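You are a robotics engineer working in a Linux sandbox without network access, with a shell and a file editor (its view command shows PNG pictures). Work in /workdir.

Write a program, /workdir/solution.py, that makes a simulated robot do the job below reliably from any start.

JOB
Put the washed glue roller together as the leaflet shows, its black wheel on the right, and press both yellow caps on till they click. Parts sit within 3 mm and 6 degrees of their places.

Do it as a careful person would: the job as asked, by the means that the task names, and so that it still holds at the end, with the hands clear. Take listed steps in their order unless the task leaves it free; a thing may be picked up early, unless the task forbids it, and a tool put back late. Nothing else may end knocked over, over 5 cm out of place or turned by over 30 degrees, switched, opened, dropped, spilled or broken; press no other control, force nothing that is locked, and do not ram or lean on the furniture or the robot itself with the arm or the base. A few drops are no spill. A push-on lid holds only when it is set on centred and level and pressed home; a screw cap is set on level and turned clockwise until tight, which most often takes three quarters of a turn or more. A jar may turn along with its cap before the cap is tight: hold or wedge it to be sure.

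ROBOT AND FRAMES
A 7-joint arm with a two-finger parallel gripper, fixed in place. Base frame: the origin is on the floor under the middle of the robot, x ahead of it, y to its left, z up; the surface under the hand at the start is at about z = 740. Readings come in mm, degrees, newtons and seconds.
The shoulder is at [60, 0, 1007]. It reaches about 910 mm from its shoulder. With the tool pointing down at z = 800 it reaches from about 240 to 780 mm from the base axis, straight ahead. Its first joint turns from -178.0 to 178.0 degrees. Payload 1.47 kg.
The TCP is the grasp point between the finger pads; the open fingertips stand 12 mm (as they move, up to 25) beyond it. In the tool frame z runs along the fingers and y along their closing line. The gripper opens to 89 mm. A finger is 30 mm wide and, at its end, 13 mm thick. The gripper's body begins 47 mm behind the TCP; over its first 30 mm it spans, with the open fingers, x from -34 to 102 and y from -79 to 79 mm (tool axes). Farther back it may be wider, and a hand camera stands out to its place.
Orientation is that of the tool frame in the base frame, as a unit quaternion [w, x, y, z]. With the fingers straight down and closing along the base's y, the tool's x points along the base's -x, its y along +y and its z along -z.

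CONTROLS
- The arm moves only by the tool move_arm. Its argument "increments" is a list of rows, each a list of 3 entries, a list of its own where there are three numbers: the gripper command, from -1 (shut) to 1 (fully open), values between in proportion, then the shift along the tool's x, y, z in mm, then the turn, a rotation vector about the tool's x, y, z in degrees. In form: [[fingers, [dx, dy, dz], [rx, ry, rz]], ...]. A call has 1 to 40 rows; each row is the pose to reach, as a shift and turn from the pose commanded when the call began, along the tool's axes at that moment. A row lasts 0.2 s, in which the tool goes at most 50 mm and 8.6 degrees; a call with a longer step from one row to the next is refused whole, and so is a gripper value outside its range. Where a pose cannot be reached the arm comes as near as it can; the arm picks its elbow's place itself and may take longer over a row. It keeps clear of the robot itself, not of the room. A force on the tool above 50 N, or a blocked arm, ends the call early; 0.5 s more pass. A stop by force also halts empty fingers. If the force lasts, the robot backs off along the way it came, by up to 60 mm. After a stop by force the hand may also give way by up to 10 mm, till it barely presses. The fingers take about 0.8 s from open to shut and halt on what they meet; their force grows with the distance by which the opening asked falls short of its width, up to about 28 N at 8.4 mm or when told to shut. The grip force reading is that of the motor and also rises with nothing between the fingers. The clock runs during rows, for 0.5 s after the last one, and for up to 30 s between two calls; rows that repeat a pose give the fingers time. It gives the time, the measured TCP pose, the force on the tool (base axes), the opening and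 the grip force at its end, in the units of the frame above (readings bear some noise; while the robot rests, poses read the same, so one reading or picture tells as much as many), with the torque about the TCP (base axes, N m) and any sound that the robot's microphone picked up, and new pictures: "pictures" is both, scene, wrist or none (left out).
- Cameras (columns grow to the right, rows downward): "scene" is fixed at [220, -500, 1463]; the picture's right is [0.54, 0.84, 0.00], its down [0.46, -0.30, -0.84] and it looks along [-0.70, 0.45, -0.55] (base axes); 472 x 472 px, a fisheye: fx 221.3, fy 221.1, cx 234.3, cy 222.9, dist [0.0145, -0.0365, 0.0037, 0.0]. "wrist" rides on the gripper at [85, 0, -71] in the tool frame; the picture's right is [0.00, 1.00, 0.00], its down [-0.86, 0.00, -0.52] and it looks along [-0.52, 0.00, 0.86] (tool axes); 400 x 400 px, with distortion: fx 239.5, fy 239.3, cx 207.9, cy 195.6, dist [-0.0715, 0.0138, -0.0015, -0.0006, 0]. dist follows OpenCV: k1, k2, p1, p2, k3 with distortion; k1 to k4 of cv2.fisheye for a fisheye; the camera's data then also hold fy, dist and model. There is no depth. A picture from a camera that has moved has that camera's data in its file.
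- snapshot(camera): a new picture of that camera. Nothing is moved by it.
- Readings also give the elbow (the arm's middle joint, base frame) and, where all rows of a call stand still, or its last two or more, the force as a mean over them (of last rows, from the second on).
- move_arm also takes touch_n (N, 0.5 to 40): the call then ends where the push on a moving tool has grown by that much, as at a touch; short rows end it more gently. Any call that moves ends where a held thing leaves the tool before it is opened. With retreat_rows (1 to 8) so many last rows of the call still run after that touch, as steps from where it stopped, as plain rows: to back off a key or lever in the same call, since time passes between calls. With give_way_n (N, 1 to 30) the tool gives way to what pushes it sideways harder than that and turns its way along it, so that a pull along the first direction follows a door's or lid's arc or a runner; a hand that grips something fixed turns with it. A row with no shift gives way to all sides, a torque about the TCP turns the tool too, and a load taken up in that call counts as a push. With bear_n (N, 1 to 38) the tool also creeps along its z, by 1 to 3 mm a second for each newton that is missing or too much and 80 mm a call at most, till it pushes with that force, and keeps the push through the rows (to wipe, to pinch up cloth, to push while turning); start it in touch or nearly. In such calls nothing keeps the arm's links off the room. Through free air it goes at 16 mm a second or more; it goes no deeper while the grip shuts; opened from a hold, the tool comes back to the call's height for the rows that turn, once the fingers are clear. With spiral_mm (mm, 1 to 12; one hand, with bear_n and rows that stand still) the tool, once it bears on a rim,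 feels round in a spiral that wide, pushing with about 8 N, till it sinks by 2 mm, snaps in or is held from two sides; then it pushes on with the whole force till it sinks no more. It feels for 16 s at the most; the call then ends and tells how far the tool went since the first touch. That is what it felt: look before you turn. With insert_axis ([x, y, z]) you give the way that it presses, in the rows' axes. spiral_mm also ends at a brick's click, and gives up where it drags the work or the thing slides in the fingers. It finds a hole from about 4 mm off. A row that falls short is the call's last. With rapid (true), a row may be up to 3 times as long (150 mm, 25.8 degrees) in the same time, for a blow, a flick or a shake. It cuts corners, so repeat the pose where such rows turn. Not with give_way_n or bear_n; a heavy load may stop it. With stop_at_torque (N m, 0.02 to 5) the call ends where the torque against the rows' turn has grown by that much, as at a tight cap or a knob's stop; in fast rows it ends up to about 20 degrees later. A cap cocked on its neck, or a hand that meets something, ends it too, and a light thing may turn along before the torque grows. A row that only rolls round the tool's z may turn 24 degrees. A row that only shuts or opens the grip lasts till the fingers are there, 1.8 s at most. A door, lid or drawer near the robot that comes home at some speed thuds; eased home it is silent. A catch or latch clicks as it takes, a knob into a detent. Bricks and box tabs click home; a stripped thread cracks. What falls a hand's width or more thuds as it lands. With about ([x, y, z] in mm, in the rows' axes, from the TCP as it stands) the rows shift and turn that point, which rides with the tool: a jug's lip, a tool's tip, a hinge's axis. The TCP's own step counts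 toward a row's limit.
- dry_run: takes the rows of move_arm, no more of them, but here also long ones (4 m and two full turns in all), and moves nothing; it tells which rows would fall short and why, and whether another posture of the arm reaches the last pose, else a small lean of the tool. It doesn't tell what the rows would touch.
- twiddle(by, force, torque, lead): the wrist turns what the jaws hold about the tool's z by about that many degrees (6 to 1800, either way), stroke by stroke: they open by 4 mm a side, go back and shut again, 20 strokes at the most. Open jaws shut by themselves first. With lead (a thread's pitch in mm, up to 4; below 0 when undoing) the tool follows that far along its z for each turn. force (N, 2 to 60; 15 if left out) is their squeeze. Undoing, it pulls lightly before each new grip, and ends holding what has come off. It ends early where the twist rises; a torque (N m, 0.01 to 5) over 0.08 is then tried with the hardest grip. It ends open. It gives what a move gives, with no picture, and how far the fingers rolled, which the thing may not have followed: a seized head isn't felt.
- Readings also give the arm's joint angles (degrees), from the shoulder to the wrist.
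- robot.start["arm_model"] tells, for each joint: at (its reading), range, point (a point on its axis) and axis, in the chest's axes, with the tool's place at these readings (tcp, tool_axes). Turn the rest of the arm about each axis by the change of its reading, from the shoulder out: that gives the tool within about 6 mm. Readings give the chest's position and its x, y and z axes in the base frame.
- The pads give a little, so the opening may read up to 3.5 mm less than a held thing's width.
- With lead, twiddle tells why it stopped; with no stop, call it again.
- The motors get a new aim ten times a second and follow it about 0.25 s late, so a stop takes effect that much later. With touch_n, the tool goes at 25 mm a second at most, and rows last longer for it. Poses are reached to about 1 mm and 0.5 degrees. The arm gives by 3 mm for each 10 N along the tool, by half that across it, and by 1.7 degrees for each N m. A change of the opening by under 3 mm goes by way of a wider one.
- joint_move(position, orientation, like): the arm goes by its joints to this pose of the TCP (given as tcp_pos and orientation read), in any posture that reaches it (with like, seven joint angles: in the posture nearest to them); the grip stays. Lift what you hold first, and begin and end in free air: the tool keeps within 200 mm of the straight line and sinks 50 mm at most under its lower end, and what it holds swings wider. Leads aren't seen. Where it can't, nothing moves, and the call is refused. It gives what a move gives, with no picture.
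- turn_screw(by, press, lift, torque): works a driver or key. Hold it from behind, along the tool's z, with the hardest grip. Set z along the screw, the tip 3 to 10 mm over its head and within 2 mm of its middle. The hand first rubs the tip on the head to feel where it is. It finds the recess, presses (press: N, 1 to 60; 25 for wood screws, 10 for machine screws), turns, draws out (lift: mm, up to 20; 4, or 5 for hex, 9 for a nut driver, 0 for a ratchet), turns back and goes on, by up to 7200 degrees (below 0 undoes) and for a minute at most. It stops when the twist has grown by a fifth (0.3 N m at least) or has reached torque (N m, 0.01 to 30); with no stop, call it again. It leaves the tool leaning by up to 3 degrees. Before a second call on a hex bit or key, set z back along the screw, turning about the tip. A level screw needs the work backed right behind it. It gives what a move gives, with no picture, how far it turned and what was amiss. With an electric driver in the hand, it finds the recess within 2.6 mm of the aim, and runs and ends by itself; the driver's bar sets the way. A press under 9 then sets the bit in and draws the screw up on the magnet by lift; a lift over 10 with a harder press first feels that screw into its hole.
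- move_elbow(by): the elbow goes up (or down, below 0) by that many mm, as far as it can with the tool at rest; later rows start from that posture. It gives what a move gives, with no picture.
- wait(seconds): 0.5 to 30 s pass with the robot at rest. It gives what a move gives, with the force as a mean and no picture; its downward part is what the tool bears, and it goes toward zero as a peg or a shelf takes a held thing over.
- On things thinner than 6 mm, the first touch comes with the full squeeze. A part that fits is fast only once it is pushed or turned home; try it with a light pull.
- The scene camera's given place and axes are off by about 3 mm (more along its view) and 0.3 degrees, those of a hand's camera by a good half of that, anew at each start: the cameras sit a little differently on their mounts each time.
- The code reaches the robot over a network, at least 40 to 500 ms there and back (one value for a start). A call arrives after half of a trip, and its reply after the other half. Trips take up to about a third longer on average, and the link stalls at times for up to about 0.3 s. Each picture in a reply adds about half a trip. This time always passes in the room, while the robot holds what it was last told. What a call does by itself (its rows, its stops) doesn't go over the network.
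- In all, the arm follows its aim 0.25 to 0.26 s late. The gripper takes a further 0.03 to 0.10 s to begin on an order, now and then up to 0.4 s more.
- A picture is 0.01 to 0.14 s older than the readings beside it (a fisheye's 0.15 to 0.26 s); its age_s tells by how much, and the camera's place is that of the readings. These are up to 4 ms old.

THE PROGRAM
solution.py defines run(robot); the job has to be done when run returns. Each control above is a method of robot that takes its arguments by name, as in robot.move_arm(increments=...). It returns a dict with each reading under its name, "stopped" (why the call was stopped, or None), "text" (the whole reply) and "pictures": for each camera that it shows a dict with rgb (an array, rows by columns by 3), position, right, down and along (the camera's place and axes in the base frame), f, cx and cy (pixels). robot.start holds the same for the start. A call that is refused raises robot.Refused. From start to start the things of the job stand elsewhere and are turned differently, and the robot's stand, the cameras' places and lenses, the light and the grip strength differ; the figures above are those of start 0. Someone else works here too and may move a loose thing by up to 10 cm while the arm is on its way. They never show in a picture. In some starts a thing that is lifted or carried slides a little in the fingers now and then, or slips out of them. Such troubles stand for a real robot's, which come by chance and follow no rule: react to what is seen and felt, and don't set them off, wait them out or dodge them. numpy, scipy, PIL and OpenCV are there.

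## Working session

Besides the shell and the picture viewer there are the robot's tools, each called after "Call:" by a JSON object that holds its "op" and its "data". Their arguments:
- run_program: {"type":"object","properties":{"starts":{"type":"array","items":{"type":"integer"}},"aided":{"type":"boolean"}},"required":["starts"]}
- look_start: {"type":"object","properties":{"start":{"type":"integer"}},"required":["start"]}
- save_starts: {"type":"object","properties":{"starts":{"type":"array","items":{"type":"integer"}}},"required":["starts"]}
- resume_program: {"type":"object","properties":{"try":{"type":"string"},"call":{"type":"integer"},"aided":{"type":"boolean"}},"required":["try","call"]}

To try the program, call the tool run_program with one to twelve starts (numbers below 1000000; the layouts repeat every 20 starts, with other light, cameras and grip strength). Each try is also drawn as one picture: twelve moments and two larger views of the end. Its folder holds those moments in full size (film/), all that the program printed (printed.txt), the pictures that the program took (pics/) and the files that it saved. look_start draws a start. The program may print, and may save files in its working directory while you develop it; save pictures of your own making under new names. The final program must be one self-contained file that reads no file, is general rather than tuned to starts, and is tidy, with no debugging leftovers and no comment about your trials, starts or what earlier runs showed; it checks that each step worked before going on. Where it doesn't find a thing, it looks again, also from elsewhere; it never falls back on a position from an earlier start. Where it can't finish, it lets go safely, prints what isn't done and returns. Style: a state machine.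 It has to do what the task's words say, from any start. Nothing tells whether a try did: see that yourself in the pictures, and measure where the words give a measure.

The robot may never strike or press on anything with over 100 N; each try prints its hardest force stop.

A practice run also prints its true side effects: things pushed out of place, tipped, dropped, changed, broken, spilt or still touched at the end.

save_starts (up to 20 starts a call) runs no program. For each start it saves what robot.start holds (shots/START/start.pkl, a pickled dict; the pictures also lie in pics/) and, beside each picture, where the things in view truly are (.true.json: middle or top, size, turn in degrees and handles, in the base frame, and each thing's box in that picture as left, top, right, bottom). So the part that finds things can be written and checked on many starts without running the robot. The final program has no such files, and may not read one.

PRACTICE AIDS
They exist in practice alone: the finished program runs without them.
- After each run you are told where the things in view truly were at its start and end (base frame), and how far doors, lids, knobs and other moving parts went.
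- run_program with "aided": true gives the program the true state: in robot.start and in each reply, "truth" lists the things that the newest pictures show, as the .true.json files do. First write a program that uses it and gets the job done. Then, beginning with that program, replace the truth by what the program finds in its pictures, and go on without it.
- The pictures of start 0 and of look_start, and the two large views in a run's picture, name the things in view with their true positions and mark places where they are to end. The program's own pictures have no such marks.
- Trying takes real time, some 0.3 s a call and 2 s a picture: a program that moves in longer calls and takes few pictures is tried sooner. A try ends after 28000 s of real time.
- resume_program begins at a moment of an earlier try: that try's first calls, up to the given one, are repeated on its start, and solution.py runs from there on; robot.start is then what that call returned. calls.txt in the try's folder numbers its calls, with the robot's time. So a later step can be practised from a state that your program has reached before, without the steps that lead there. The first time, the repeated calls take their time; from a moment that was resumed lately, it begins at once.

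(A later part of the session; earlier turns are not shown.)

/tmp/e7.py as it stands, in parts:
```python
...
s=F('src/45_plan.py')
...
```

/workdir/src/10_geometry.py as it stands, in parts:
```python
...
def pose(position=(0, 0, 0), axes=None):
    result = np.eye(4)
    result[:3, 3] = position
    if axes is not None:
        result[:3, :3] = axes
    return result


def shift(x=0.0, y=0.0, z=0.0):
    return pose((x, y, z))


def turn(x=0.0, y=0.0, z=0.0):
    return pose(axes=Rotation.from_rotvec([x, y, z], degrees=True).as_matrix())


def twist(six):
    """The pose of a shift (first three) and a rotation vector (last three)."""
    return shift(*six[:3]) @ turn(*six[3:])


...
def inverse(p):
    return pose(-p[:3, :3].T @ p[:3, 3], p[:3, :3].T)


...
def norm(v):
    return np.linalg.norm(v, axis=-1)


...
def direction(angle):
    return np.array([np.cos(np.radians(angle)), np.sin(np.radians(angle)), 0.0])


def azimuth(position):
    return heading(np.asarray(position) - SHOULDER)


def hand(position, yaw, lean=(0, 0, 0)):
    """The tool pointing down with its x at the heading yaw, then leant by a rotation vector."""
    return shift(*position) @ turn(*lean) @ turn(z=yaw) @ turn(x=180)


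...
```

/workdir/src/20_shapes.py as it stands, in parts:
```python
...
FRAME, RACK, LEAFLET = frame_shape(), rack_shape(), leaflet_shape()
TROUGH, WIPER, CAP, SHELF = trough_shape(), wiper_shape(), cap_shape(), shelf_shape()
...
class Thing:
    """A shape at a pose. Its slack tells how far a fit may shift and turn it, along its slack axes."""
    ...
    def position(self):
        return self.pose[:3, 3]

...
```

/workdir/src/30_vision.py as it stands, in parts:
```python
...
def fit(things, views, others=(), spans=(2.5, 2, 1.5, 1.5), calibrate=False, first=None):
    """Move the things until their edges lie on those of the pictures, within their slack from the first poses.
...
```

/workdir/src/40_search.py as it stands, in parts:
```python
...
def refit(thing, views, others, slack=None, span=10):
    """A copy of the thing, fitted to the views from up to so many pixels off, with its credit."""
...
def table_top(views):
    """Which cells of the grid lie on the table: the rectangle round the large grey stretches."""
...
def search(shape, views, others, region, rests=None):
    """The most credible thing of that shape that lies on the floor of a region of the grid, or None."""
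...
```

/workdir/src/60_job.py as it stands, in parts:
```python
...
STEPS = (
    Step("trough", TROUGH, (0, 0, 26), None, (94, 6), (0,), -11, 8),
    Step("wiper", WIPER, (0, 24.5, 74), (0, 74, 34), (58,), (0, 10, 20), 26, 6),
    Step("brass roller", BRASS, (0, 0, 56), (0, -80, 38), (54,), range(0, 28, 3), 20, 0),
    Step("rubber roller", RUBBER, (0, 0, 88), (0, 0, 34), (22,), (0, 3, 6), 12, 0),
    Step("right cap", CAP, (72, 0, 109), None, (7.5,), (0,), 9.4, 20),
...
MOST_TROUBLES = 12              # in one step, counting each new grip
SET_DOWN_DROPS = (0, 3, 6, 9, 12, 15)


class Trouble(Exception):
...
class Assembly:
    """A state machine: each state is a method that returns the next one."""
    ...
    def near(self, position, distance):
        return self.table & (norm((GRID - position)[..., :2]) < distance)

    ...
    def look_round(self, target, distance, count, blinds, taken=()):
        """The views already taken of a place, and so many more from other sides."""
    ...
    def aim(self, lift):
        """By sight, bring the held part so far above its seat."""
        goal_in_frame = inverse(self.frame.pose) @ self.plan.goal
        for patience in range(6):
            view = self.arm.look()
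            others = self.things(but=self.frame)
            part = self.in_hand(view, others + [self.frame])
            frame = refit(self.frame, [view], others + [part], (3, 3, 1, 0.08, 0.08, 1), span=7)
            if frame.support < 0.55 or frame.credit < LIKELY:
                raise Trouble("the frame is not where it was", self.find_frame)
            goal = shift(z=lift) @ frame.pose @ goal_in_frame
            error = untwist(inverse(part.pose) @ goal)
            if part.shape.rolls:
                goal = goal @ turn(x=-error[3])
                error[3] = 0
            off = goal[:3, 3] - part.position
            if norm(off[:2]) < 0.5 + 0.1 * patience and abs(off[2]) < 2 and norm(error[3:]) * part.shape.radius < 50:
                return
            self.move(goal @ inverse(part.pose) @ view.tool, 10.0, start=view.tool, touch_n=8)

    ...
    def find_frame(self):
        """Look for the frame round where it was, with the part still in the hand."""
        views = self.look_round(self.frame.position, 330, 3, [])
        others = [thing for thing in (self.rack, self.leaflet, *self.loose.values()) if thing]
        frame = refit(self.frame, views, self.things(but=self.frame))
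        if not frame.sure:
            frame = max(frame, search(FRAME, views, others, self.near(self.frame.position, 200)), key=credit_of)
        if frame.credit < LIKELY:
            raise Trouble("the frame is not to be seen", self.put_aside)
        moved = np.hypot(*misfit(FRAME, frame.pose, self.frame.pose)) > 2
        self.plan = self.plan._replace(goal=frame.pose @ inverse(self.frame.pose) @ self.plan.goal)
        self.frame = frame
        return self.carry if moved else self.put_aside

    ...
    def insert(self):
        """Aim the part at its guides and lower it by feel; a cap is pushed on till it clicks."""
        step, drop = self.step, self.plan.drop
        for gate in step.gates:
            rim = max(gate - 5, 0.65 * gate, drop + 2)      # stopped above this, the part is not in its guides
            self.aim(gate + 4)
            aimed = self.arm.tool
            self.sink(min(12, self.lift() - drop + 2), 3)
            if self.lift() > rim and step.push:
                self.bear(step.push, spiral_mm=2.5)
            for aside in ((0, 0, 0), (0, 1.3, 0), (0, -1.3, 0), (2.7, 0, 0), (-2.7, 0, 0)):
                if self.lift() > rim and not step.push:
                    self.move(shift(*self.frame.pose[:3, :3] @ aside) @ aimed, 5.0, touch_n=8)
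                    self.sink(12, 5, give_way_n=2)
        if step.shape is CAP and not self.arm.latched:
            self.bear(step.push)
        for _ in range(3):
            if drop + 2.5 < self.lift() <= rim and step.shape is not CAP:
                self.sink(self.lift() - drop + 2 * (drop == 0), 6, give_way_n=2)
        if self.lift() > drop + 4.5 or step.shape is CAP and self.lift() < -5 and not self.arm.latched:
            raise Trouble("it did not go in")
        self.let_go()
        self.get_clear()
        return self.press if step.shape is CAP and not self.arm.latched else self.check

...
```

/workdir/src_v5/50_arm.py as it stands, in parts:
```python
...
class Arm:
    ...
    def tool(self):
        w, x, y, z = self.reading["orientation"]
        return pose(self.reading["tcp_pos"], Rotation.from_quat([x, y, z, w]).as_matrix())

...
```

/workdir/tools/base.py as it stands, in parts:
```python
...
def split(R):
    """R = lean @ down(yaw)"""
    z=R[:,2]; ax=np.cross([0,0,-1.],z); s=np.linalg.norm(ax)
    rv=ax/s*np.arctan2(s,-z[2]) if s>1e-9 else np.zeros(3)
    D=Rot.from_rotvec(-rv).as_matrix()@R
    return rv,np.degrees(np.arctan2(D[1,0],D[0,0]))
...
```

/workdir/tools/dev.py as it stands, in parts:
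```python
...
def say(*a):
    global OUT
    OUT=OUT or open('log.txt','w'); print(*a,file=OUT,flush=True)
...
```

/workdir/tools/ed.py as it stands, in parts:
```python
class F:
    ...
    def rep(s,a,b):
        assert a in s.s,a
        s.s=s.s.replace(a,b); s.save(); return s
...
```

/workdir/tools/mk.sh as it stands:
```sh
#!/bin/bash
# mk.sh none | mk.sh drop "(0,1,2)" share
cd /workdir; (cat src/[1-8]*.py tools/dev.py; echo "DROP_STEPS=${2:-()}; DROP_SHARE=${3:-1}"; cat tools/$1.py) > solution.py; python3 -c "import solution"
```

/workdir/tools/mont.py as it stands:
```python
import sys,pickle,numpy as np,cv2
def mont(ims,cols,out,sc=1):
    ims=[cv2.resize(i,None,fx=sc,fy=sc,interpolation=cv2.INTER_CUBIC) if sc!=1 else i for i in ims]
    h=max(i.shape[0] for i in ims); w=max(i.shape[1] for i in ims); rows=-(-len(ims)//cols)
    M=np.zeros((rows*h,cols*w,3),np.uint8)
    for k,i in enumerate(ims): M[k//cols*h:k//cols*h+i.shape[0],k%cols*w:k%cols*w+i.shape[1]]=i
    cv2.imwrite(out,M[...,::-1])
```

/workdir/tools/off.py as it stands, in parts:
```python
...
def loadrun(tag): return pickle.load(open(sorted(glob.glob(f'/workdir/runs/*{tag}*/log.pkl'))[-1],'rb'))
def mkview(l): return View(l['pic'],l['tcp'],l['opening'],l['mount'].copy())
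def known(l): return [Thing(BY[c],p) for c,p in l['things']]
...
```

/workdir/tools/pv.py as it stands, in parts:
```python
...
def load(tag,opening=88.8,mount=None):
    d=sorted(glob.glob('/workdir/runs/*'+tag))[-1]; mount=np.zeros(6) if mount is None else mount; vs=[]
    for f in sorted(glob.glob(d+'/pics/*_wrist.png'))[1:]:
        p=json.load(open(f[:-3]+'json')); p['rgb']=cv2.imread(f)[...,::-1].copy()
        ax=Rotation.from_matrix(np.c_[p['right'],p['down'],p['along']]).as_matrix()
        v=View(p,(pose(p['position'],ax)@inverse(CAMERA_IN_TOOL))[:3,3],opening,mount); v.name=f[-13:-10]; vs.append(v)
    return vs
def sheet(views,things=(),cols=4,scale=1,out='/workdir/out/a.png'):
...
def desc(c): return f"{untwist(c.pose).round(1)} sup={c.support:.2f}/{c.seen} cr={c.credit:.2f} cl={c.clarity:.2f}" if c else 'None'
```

View /workdir/out/a.png

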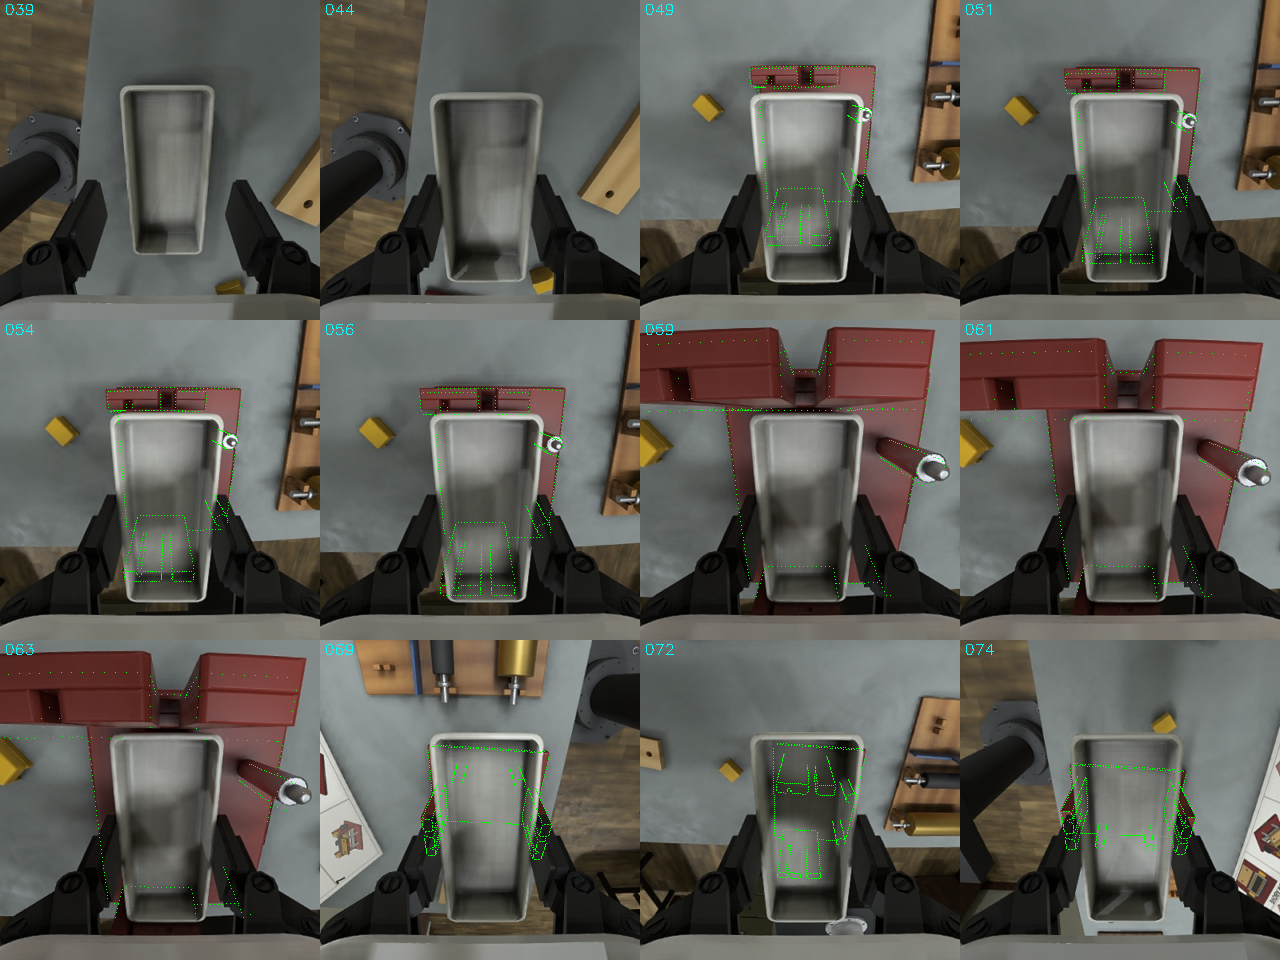

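```bash
cd /workdir && cat > tools/t43.py <<'E'
import pickle,glob,re,numpy as np,collections
sup=collections.defaultdict(list)
for d in sorted(glob.glob('runs/02[1-6]*')):
    st=None
    for line in open(d+'/log.txt'):
        m=re.match(r'== (\w+) \[(.*?)\]',line)
        if m: st=m.groups()
        m=re.match(r'\s+fit red \[\d+\].*sup=([\d.]+)/(\d+) cr=([\d.]+)',line)
        if m and st[0]=='insert': sup[st[1]].append((float(m[1]),int(m[2]),float(m[3])))
for k,v in sup.items():
    v=np.array(v); print(k,len(v),'sup pct',np.percentile(v[:,0],[0,1,5,25,50]).round(2),'cr',np.percentile(v[:,2],[0,1,5,50]).round(2),'seen',np.percentile(v[:,1],[0,5,50]))
mv=collections.Counter(); n=0
for d in sorted(glob.glob('runs/0[12]*')):
    try: L=pickle.load(open(d+'/log.pkl','rb'))
    except Exception: continue
    n+=1
    for name in ('roller frame','roller leaflet'):
        P=np.array([t['centre'] for l in L for t in l['truth'] or [] if t['name']==name])
        if len(P) and np.linalg.norm(P-P[0],axis=1).max()>6: print(d,name,np.linalg.norm(P-P[0],axis=1).max().round())
    for name in ('glue wiper','brass roller','rubber roller','glue trough','feed shelf'):
        prev=None
        for l in L:
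            t=[t for t in l['truth'] or [] if t['name']==name]
            if not t: continue
            c=np.array(t[0]['centre'])
            if prev is not None and np.linalg.norm(c-prev)>15:
                if abs(c[2]-prev[2])<2: mv[name]+=1
                break
            prev=c
print(n,mv)
E
python3 tools/t43.py
```

```text
trough 237 sup pct [0.63 0.7  0.75 0.8  0.84] cr [0.43 0.53 0.59 0.72] seen [153. 158. 189.]
wiper 116 sup pct [0.75 0.76 0.79 0.82 0.85] cr [0.7  0.71 0.74 0.8 ] seen [375.   377.75 384.  ]
brass roller 142 sup pct [0.67 0.72 0.76 0.81 0.83] cr [0.54 0.6  0.64 0.73] seen [134.  179.  228.5]
rubber roller 139 sup pct [0.74 0.74 0.76 0.8  0.83] cr [0.66 0.68 0.7  0.77] seen [189.  205.8 325. ]
right cap 136 sup pct [0.64 0.73 0.76 0.81 0.85] cr [0.49 0.55 0.6  0.76] seen [150.   168.25 280.5 ]
left cap 126 sup pct [0.73 0.73 0.77 0.82 0.86] cr [0.64 0.64 0.68 0.76] seen [163.   229.25 291.  ]
shelf 104 sup pct [0.61 0.67 0.7  0.84 0.88] cr [0.46 0.58 0.59 0.74] seen [112.  131.2 175. ]
90 Counter({'glue trough': 6, 'feed shelf': 2})
```

```bash
cd /workdir && cat > tools/t42.py <<'E'
exec(open('/workdir/tools/pv.py').read())
mount=np.zeros(6)
vs=load('027_start206',88.8,mount); s=vs[:5]
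L=search(LEAFLET,s,[],table_top(s))
F=Thing(FRAME,twist([526.6,138.2,740,0,0,-2.1])); c=vs[5:9]; F=refit(F,c,[L]); fit([F],c,[L],(5,4,3,2,1.5,1.5),calibrate=True); print(desc(F),c[0].mount)
hs=load('027_start206',54,mount)
v=hs[20]
T=Thing(TROUGH,F.pose@shift(0,0,26+10)); T=refit(T,[v],[F],(8,8,8,3,3,3),span=25); print('trough',desc(T)); hold=inverse(v.tool)@T.pose
for v in hs[14:21]:
    T=refit(Thing(TROUGH,v.tool@hold),[v],[F],(2,2,2,1,1,1))
    f=refit(F,[v],[L,T],(3,3,1,.08,.08,1),span=7); print(v.name,(v.tool[:3,3]).round(1),desc(f))
sheet(hs[18:21],[f],3,1.3)
E
export OMP_NUM_THREADS=1 OPENBLAS_NUM_THREADS=1; python3 tools/t42.py
```

```text
[522.1 136.3 740.    0.   -0.1  -2.4] sup=0.74/2569 cr=0.45 cl=0.41 [-0.56  0.75  2.11 -0.21  0.24  0.17]
trough [524.5 136.2 777.3   0.1  -0.1  -1.6] sup=0.87/115 cr=0.74 cl=0.50
049 [517.9 134.6 904.1] [523.9 134.2 740.4   0.    0.   -2.3] sup=0.82/176 cr=0.73 cl=0.50
051 [522.9 135.4 887. ] [525.1 136.6 739.8   0.   -0.1  -2.3] sup=0.93/193 cr=0.83 cl=0.51
054 [521.3 136.8 888.5] [523.  136.8 740.7   0.   -0.1  -2.3] sup=0.88/191 cr=0.80 cl=0.52
056 [523.1 136.  875.4] [524.5 135.6 740.    0.   -0.1  -2.3] sup=0.87/215 cr=0.78 cl=0.52
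059 [520.7 136.  800. ] [523.6 136.2 740.7   0.1  -0.1  -1.9] sup=0.64/270 cr=0.47 cl=0.36
061 [522.2 135.8 800.3] [523.7 135.7 740.9   0.   -0.   -2.1] sup=0.68/264 cr=0.46 cl=0.37
063 [522.6 136.  800.7] [524.2 135.4 741.1   0.   -0.1  -1.5] sup=0.38/269 cr=0.27 cl=0.23
```

```bash
cd /workdir && cat >> tools/t42.py <<'E'
for span in (7,10,14,20):
  for v in hs[18:21]:
    T=refit(Thing(TROUGH,v.tool@hold),[v],[F],(2,2,2,1,1,1))
    f=refit(F,[v],[L,T],(3,3,1,.08,.08,1),span=span); print(span,v.name,desc(f))
sheet(hs[18:21],[f],3,1.3)
E
export OMP_NUM_THREADS=1 OPENBLAS_NUM_THREADS=1; python3 tools/t42.py | tail -12; sed -n 1,25p tools/t30.py
```

```text
7 059 [523.6 136.2 740.7   0.1  -0.1  -1.9] sup=0.64/270 cr=0.47 cl=0.36
7 061 [523.7 135.7 740.9   0.   -0.   -2.1] sup=0.68/264 cr=0.46 cl=0.37
7 063 [524.2 135.4 741.1   0.   -0.1  -1.5] sup=0.38/269 cr=0.27 cl=0.23
10 059 [523.9 136.6 740.5   0.1  -0.   -2.3] sup=0.86/272 cr=0.73 cl=0.49
10 061 [523.8 135.8 740.8   0.1   0.   -2.3] sup=0.90/264 cr=0.69 cl=0.54
10 063 [524.5 135.5 741.4   0.1  -0.1  -1.8] sup=0.52/268 cr=0.37 cl=0.29
14 059 [523.9 136.6 740.5   0.1  -0.   -2.3] sup=0.85/273 cr=0.73 cl=0.49
14 061 [523.8 135.8 740.8   0.1   0.   -2.3] sup=0.90/264 cr=0.69 cl=0.54
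14 063 [524.9 135.7 741.4   0.1  -0.1  -2. ] sup=0.70/269 cr=0.52 cl=0.38
20 059 [523.9 136.5 740.6   0.1  -0.   -2.3] sup=0.87/273 cr=0.74 cl=0.49
20 061 [523.8 135.8 740.8   0.1   0.   -2.3] sup=0.91/264 cr=0.69 cl=0.54
20 063 [525.1 136.  741.2   0.1  -0.   -2.3] sup=0.83/269 cr=0.64 cl=0.49
# replan at a logged look: t30.py tag lookid step
exec(open('/workdir/tools/off.py').read())
L=loadrun(sys.argv[1]); i=int(sys.argv[2]); k=int(sys.argv[3]); st=STEPS[k]
class R: start={'orientation':[0,0,1,0],'tcp_pos':[443,248,1077],'gripper_width':89}
J=Assembly(R); J.views=[v for v in map(mkview,L[:8]) if v.camera[2,3]>1180]; J.table=table_top(J.views)
K=known(L[i]); J.frame,J.rack,J.leaflet=K[:3]; J.done=list(STEPS[:k]); J.loose={}
part=Thing(st.shape,[p for c,p,j in L[i]['fits'] if c==st.shape.colour][-1]); rest=K[3:len(K)-k]
for s in STEPS[k:]:
    c=sorted([t for t in rest if t.shape is s.shape],key=lambda t:norm(t.position-part.position))
    if c: J.loose[s]=c[0]; rest.remove(c[0])
J.loose[st]=part
if __name__=='__main__':
    t0=time.time(); J.choose_grasp(); P=J.plan
    print(f'w{P.width:.0f}+{P.spare} {lean_of(P.tool):.0f}/{lean_of(P.goal@inverse(P.hold)):.0f} d{P.drop} c{P.cost:.1f} staging {J.staging} hold',untwist(P.hold),f'{time.time()-t0:.0f}s')
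```

```bash
cd /workdir && cat tools/off.py | head -40; cat > tools/t44.py <<'E'
exec(open('/workdir/tools/off.py').read())
import re,glob
res=collections.defaultdict(list)
for d in sys.argv[1:]:
    L=loadrun(d); st=None; ids=[]
    for line in open(sorted(glob.glob('/workdir/runs/*'+d))[-1]+'/log.txt'):
        m=re.match(r'== (\w+) \[(.*?)\]',line)
        if m: st=m.groups()
        m=re.match(r'\s+fit red \[(\d+)\]',line)
        if m and st[0]=='insert': ids.append((int(m[1]),st[1]))
    for i,name in ids:
        l=L[i]; v=mkview(l); v.riders=v.riders[:1]; K=known(l); shape=[s.shape for s in STEPS if s.name==name][0]
        part=Thing(shape,[p for c,p,j in l['fits'] if c==shape.colour][-1])
        a,b=(refit(K[0],[v],K[1:]+[part],(3,3,1,.08,.08,1),span=s) for s in (7,18))
        res[name].append((a.support,b.support,norm(a.position-b.position)))
for k,v in res.items():
    v=np.array(v); print(k,len(v),'sup7',np.percentile(v[:,0],[0,10,50]),'sup18',np.percentile(v[:,1],[0,10,50]),'diff',np.percentile(v[:,2],[50,90,100]),'worse',(v[:,1]<v[:,0]-.05).sum(),'better',(v[:,1]>v[:,0]+.05).sum())
E
export OMP_NUM_THREADS=1 OPENBLAS_NUM_THREADS=1; (python3 tools/t44.py 026_start6{0,1,2,3,4,5} > out/a.txt &  python3 tools/t44.py 026_start6{6,7,8,9} 026_start7{0,2} > out/b.txt; wait); cat out/a.txt out/b.txt
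```

```text
# offline loader: exec src + dev
import glob,sys,pickle,time
sys.path.insert(0,'/workdir/tools')
for f in sorted(glob.glob('/workdir/src/[1-8]*.py')): exec(compile(open(f).read(),f,'exec'))
np.set_printoptions(precision=2,suppress=True,linewidth=170)
from mont import mont
SHAPES={'roller frame':(FRAME,shift(0,14,-53)),'glue trough':(TROUGH,shift()),'glue wiper':(WIPER,shift()),'brass roller':(BRASS,shift(x=-9)),'rubber roller':(RUBBER,shift()),'feed shelf':(SHELF,shift()),'bearing cap':(CAP,shift())}
def load(tag):
    L=pickle.load(open(glob.glob(f'/workdir/runs/*{tag}/log.pkl')[-1],'rb')); m=np.zeros(6)
    return [View(l['pic'],l['tcp'],l['opening'],m) for l in L],L
def alltruth(L):
    out={}
    for l in L:
        for t in l.get('truth') or []:
            k=[k for k in out if k[0]==t['name'] and norm(np.array(k[1])-t['centre'])<5]
            if not k: out[(t['name'],tuple(t['centre']))]=t
    return list(out.values())
def truths(tr,name):
    return [Thing(SHAPES[name][0],shift(*t['centre'])@turn(z=t['yaw'])@SHAPES[name][1]) for t in tr if t['name']==name]
def draw(v,things,sc=2,others=(),col=(0,255,0)):
    im=cv2.resize(v.data['rgb'],None,fx=sc,fy=sc,interpolation=cv2.INTER_CUBIC)
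    for t in things:
        _,px,_,_=v.edges_of(t,[o for o in (*things,*others) if o is not t])
        for p in np.round((px+.5)*sc-.5).astype(int): im[p[1],p[0]]=col
    return im[:int(355*sc)]
BY={s.colour:s for s in (FRAME,RACK,LEAFLET,TROUGH,WIPER,CAP,SHELF,BRASS,RUBBER)}
def loadrun(tag): return pickle.load(open(sorted(glob.glob(f'/workdir/runs/*{tag}*/log.pkl'))[-1],'rb'))
def mkview(l): return View(l['pic'],l['tcp'],l['opening'],l['mount'].copy())
def known(l): return [Thing(BY[c],p) for c,p in l['things']]
def bigdraw(v,things,sc,others=(),col=(255,0,0)):
    im=cv2.resize(v.data['rgb'],None,fx=sc,fy=sc,interpolation=cv2.INTER_CUBIC)
    for t in things:
        _,px,_,_=v.edges_of(t,[o for o in (*things,*others) if o is not t])
        for p in np.round((px+.5)*sc-.5).astype(int): cv2.circle(im,(int(p[0]),int(p[1])),int(sc>=3),col,-1)
    return im[:int(355*sc)]
trough 35 sup7 [0.73 0.76 0.85] sup18 [0.73 0.76 0.86] diff [0.02 0.07 0.23] worse 0 better 0
wiper 19 sup7 [0.79 0.82 0.85] sup18 [0.79 0.81 0.85] diff [0.   0.01 0.02] worse 0 better 0
brass roller 18 sup7 [0.75 0.78 0.83] sup18 [0.75 0.78 0.83] diff [0.01 0.03 0.1 ] worse 1 better 0
rubber roller 27 sup7 [0.78 0.8  0.82] sup18 [0.78 0.8  0.82] diff [0.01 0.02 0.03] worse 0 better 0
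right cap 16 sup7 [0.64 0.77 0.86] sup18 [0.64 0.78 0.85] diff [0.02 0.03 0.04] worse 0 better 0
left cap 23 sup7 [0.73 0.76 0.82] sup18 [0.73 0.76 0.81] diff [0.02 0.16 0.5 ] worse 0 better 0
shelf 20 sup7 [0.85 0.86 0.92] sup18 [0.86 0.86 0.92] diff [0.01 0.12 0.18] worse 0 better 0
trough 38 sup7 [0.72 0.76 0.84] sup18 [0.72 0.76 0.84] diff [0.02 0.08 0.63] worse 0 better 0
wiper 18 sup7 [0.78 0.79 0.81] sup18 [0.78 0.79 0.81] diff [0.   0.01 0.01] worse 0 better 0
brass roller 22 sup7 [0.67 0.73 0.81] sup18 [0.67 0.72 0.81] diff [0.01 0.02 0.09] worse 0 better 0
rubber roller 21 sup7 [0.74 0.75 0.82] sup18 [0.74 0.75 0.82] diff [0.01 0.02 0.26] worse 0 better 0
right cap 20 sup7 [0.73 0.76 0.83] sup18 [0.73 0.76 0.84] diff [0.02 0.12 0.26] worse 0 better 1
left cap 17 sup7 [0.77 0.8  0.89] sup18 [0.78 0.79 0.88] diff [0.02 0.08 0.15] worse 0 better 0
shelf 19 sup7 [0.61 0.68 0.85] sup18 [0.62 0.68 0.85] diff [0.02 0.07 0.1 ] worse 0 better 0
```

```bash
cd /workdir && cat > tools/t45.py <<'E'
import pickle,glob,re,numpy as np,collections
np.set_printoptions(precision=1,suppress=True,linewidth=170)
fin=[];rows=[]
for d in sorted(glob.glob('runs/0[12]*')):
    try: L=pickle.load(open(d+'/log.pkl','rb')); lines=open(d+'/log.txt').read().split('\n')
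    except Exception: continue
    def rel(l,name):
        tr=l['truth'] or []; f=[t for t in tr if t['name']=='roller frame']; r=[t for t in tr if t['name']==name]
        if not f or not r: return None
        f=f[0]; r=r[0]; a=np.radians(f['yaw']); R=np.array([[np.cos(a),np.sin(a)],[-np.sin(a),np.cos(a)]])
        return np.r_[R@(np.array(r['centre'][:2])-f['centre'][:2])-(0,13.5),r['centre'][2],(r['yaw']-f['yaw']+90)%180-90,r['tilt']],R
    x=rel(L[-1],'rubber roller')
    if x and abs(x[0][2]-828)<2: fin.append(x[0])
    st=None;last=None
    for line in lines:
        m=re.match(r'== (\w+) \[(.*?)\]',line)
        if m: st=m.groups(); last=None
        if st!=('insert','rubber roller'): continue
        m=re.match(r'  look #(\d+)',line)
        if m: last=rel(L[int(m[1])],'rubber roller'); pos=last and last[0][:2].copy(); first=True
        m=re.match(r"\s+mv t=\S+ (\{.*?\}) asked=\[(.*?)\] went=\[(.*?)\].*lift=(\S+)",line)
        if m and last:
            went=np.array(m[3].split(),float); asked=np.array(m[2].split(),float); pos=pos+last[1]@went[:2]
            if abs(asked[2]+12)<.1: rows.append((*pos,last[0][3],last[0][4],float(m[4]),first)); first=False
fin=np.array(fin); print(len(fin),'final x',np.percentile(fin[:,0],[0,5,25,50,75,95,100]),'y',np.percentile(fin[:,1],[0,5,50,95,100]))
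rows=np.array(rows); ok=rows[:,4]<17
print('first try in:',ok[rows[:,5]>0].mean(),(rows[:,5]>0).sum(),'later',ok[rows[:,5]==0].mean(),(rows[:,5]==0).sum())
print('IN  x',np.percentile(rows[ok,0],[0,5,25,50,75,95,100]),'y',np.percentile(rows[ok,1],[0,5,25,50,75,95,100]))
r=rows[~ok]; r=r[np.argsort(r[:,4])]
print('; '.join(f"{a[4]:.1f}:({a[0]:.1f},{a[1]:.1f},{a[2]:.0f},{a[3]:.0f})" for a in r))
E
python3 tools/t45.py
```

```text
48 final x [-1.6 -1.4 -0.7 -0.2  0.7  1.2  1.7] y [-1.4 -1.   0.1  0.9  1.3]
first try in: 0.6346153846153846 52 later 0.2647058823529412 34
IN  x [-2.1 -1.9 -0.9 -0.4  0.3  1.8  2.6] y [-1.7 -1.3 -0.6  0.   0.9  1.6  2. ]
17.3:(0.0,-1.0,0,9); 17.5:(-0.3,2.3,-1,81); 18.1:(-0.8,1.0,0,9); 19.4:(0.6,2.7,-1,81); 19.4:(0.2,2.9,0,10); 19.5:(1.5,2.3,-1,81); 19.9:(-0.3,-0.8,-1,8); 20.0:(-1.4,-1.6,0,6); 20.3:(3.8,-0.1,0,8); 20.4:(2.4,-0.1,0,82); 20.6:(5.2,-1.2,0,82); 20.7:(0.3,-0.3,0,82); 21.0:(1.7,-1.7,0,82); 21.0:(1.0,-0.6,0,10); 21.1:(-2.6,0.3,0,11); 21.3:(1.2,-0.3,0,8); 21.5:(-2.5,-2.1,0,10); 21.6:(-3.7,-0.1,0,9); 21.7:(1.4,1.5,0,82); 21.8:(-2.9,-1.3,0,10); 21.9:(-0.5,-0.4,0,6); 22.0:(-4.1,0.1,0,9); 22.1:(1.3,-1.1,-1,60); 22.1:(-2.9,0.8,0,10); 22.2:(0.6,-0.9,0,11); 22.4:(-3.8,-0.2,0,6); 22.4:(-1.5,2.5,-1,81); 22.4:(1.5,-2.2,0,82); 22.4:(-3.9,-1.0,0,9); 22.4:(2.4,0.5,0,8); 22.6:(-2.5,-0.7,0,7); 22.7:(-0.8,-0.9,0,82); 22.8:(-2.2,-2.0,0,11); 22.8:(-0.9,-0.1,0,9); 23.0:(-3.9,-0.8,0,10); 23.1:(-2.4,0.3,0,6); 23.2:(-0.6,4.1,0,9); 23.2:(0.4,0.3,0,6); 23.2:(2.7,1.0,0,9); 23.4:(-1.7,2.8,0,6); 23.5:(-3.9,0.7,0,9); 23.7:(1.4,-0.2,0,9); 23.7:(0.4,1.4,0,10); 24.6:(1.0,-0.7,0,11)
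```

```bash
cd /workdir && python3 - <<'E'
import sys; sys.path.insert(0,'tools')
from ed import F
f=F('src/60_job.py')
f.rep("(3, 3, 1, 0.08, 0.08, 1), span=7)","(3, 3, 1, 0.08, 0.08, 1), span=18)")
f.rep('''        """Look for the frame round where it was, with the part still in the hand."""
        views = self.look_round(self.frame.position, 330, 3, [])
''','''        """Look for the frame round where it was, aiming beside it so that the held part does not hide it."""
        views, place = [], self.frame.position
        for angle in (90, 180, 270):
            views += self.look_round(place + 150 * direction(azimuth(place) + angle), 330, 1, [])
''')
f.rep("search(FRAME, views, others, self.near(self.frame.position, 200))","search(FRAME, views, others, self.near(place, 200))")
f.rep("""            for aside in ((0, 0, 0), (0, 1.3, 0), (0, -1.3, 0), (2.7, 0, 0), (-2.7, 0, 0)):
""","""            for aside in PROBES:
""")
f.rep("shift(*self.frame.pose[:3, :3] @ aside) @ aimed","shift(*self.frame.pose[:3, :2] @ aside) @ aimed")
f.rep("""SET_DOWN_DROPS = (0, 3, 6, 9, 12, 15)
""","""SET_DOWN_DROPS = (0, 3, 6, 9, 12, 15)
PROBES = ((0, 0), (1.6, 0), (-1.6, 0), (0, 1.3), (0, -1.3), (3, 0), (-3, 0))    # for a roller's slots, in the frame
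""")
E
cat > tools/stale.py <<'E'
_pick0=Assembly.pick; STALED=set(); RNG=np.random.default_rng(int(time.time()))
def _pick(self):
    r=_pick0(self); k=STEPS.index(self.step)
    if k in DROP_STEPS and k not in STALED and not self.staging:
        STALED.add(k); p=self.frame.position.copy(); d=RNG.uniform(15,90)*direction(RNG.uniform(0,360))
        m=shift(*p+d)@turn(z=RNG.uniform(-15,15))@shift(*-p); say('   DROP stale frame',d.round())
        self.frame=Thing(FRAME,m@self.frame.pose); self.plan=self.plan._replace(goal=m@self.plan.goal)
    return r
Assembly.pick=_pick
E
tools/mk.sh stale "(0,2,4)" 1
```

```text
(no output)
```

Call:
{"op": "run_program", "data": {"starts": [73,74,86,97], "aided": true}}

```text
start 73: the program ran to its end; ended at 621 s after 288 calls; force stops 0; side effects: none; picture: runs/028_start73/film.png
truly, at the start (base frame, mm): roller frame middle [367.0, 424.0, 793.0], turned -168.0 degrees; glue trough middle [134.0, 529.0, 754.0], turned 82.0 degrees; glue wiper middle [593.0, 324.0, 774.0], turned -45.0 degrees; brass roller middle [490.0, 208.0, 778.0], turned -45.0 degrees; rubber roller middle [540.0, 271.0, 774.0], turned -45.0 degrees; feed shelf middle [313.0, 684.0, 745.0], turned 32.0 degrees; bearing cap middle [168.0, 692.0, 750.0], turned -99.0 degrees; bearing cap middle [378.0, 639.0, 750.0], turned -137.0 degrees
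truly, at the end (base frame, mm): roller frame middle [367.0, 424.0, 793.0], turned -168.0 degrees; glue trough middle [370.0, 411.0, 766.0], turned 12.0 degrees; glue wiper middle [375.0, 387.0, 814.0], turned 12.0 degrees; brass roller middle [361.0, 409.0, 796.0], turned -168.0 degrees; rubber roller middle [369.0, 411.0, 828.0], turned 13.0 degrees; feed shelf middle [358.0, 465.0, 811.0], turned 12.0 degrees; bearing cap middle [440.0, 426.0, 849.0], turned -167.0 degrees; bearing cap middle [299.0, 395.0, 849.0], turned -167.0 degrees; roller leaflet middle [670.0, 541.0, 873.0], turned -37.0 degrees
trough: the frame is not where it was
brass roller: the frame is not where it was
right cap: the frame is not where it was
The glue roller is put together.

start 74: the program ran to its end; ended at 983 s after 416 calls; force stops 0; side effects: none; picture: runs/028_start74/film.png
truly, at the start (base frame, mm): roller frame middle [343.0, 376.0, 793.0], turned 146.0 degrees; glue trough middle [274.0, 581.0, 754.0], turned -44.0 degrees; glue wiper middle [593.0, 324.0, 774.0], turned -45.0 degrees; brass roller middle [490.0, 208.0, 778.0], turned -45.0 degrees; rubber roller middle [540.0, 271.0, 774.0], turned -45.0 degrees; feed shelf middle [404.0, 581.0, 745.0], turned -38.0 degrees; bearing cap middle [267.0, 709.0, 750.0], turned 104.0 degrees
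truly, at the end (base frame, mm): roller frame middle [343.0, 376.0, 793.0], turned 146.0 degrees; glue trough middle [334.0, 366.0, 766.0], turned 146.0 degrees; glue wiper middle [322.0, 344.0, 814.0], turned -34.0 degrees; brass roller middle [328.0, 370.0, 796.0], turned 146.0 degrees; rubber roller middle [336.0, 365.0, 828.0], turned 146.0 degrees; feed shelf middle [367.0, 411.0, 811.0], turned 146.0 degrees; bearing cap middle [395.0, 325.0, 849.0], turned 146.0 degrees; bearing cap middle [276.0, 405.0, 849.0], turned -32.0 degrees; roller leaflet middle [522.0, 688.0, 873.0], turned -45.0 degrees
trough: the frame is not where it was
brass roller: the frame is not where it was
right cap: the frame is not where it was
right cap: it slipped out of the fingers
right cap: it slipped out of the fingers
right cap: the hand met something on its way
right cap: the frame is not where it was
The glue roller is put together.

start 86: the program ran to its end; ended at 658 s after 311 calls; force stops 0; side effects: none; picture: runs/028_start86/film.png
truly, at the start (base frame, mm): roller frame middle [522.0, 122.0, 793.0], turned -2.0 degrees; glue trough middle [471.0, 378.0, 754.0], turned -77.0 degrees; glue wiper middle [606.0, -87.0, 774.0], turned -92.0 degrees; brass roller middle [494.0, -99.0, 778.0], turned -90.0 degrees; rubber roller middle [574.0, -90.0, 774.0], turned -90.0 degrees; feed shelf middle [604.0, 416.0, 745.0], turned -102.0 degrees; bearing cap middle [755.0, 434.0, 750.0], turned -49.0 degrees; bearing cap middle [571.0, 254.0, 750.0], turned 128.0 degrees
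truly, at the end (base frame, mm): roller frame middle [522.0, 122.0, 793.0], turned -2.0 degrees; glue trough middle [522.0, 135.0, 766.0], turned 178.0 degrees; glue wiper middle [524.0, 161.0, 814.0], turned -2.0 degrees; brass roller middle [532.0, 136.0, 796.0], turned -2.0 degrees; rubber roller middle [523.0, 135.0, 828.0], turned -2.0 degrees; feed shelf middle [521.0, 79.0, 811.0], turned 178.0 degrees; bearing cap middle [451.0, 139.0, 849.0], turned -2.0 degrees; bearing cap middle [595.0, 133.0, 849.0], turned 177.0 degrees; roller leaflet middle [858.0, 89.0, 873.0], turned -83.0 degrees
trough: the frame is not where it was
brass roller: the frame is not where it was
right cap: the frame is not where it was
The glue roller is put together.

start 97: the program ran to its end; ended at 670 s after 328 calls; force stops 0; side effects: none; picture: runs/028_start97/film.png
truly, at the start (base frame, mm): roller frame middle [303.0, 412.0, 793.0], turned -6.0 degrees; glue trough middle [148.0, 522.0, 754.0], turned 39.0 degrees; glue wiper middle [522.0, 324.0, 774.0], turned -45.0 degrees; brass roller middle [419.0, 208.0, 778.0], turned -45.0 degrees; rubber roller middle [469.0, 271.0, 774.0], turned -45.0 degrees; feed shelf middle [73.0, 626.0, 745.0], turned -7.0 degrees; bearing cap middle [224.0, 647.0, 750.0], turned -92.0 degrees; bearing cap middle [270.0, 619.0, 750.0], turned 177.0 degrees; roller leaflet middle [525.0, 593.0, 873.0], turned -46.0 degrees
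truly, at the end (base frame, mm): roller frame middle [303.0, 412.0, 793.0], turned -6.0 degrees; glue trough middle [302.0, 425.0, 766.0], turned -5.0 degrees; glue wiper middle [307.0, 450.0, 814.0], turned -6.0 degrees; brass roller middle [313.0, 424.0, 796.0], turned -6.0 degrees; rubber roller middle [303.0, 425.0, 828.0], turned -5.0 degrees; feed shelf middle [299.0, 369.0, 811.0], turned -6.0 degrees; bearing cap middle [376.0, 418.0, 849.0], turned -5.0 degrees; bearing cap middle [232.0, 432.0, 849.0], turned 174.0 degrees; roller leaflet middle [525.0, 593.0, 873.0], turned -46.0 degrees
trough: the frame is not where it was
brass roller: the frame is not where it was
right cap: the frame is not where it was
shelf: it slipped out of the fingers
The glue roller is put together.
```

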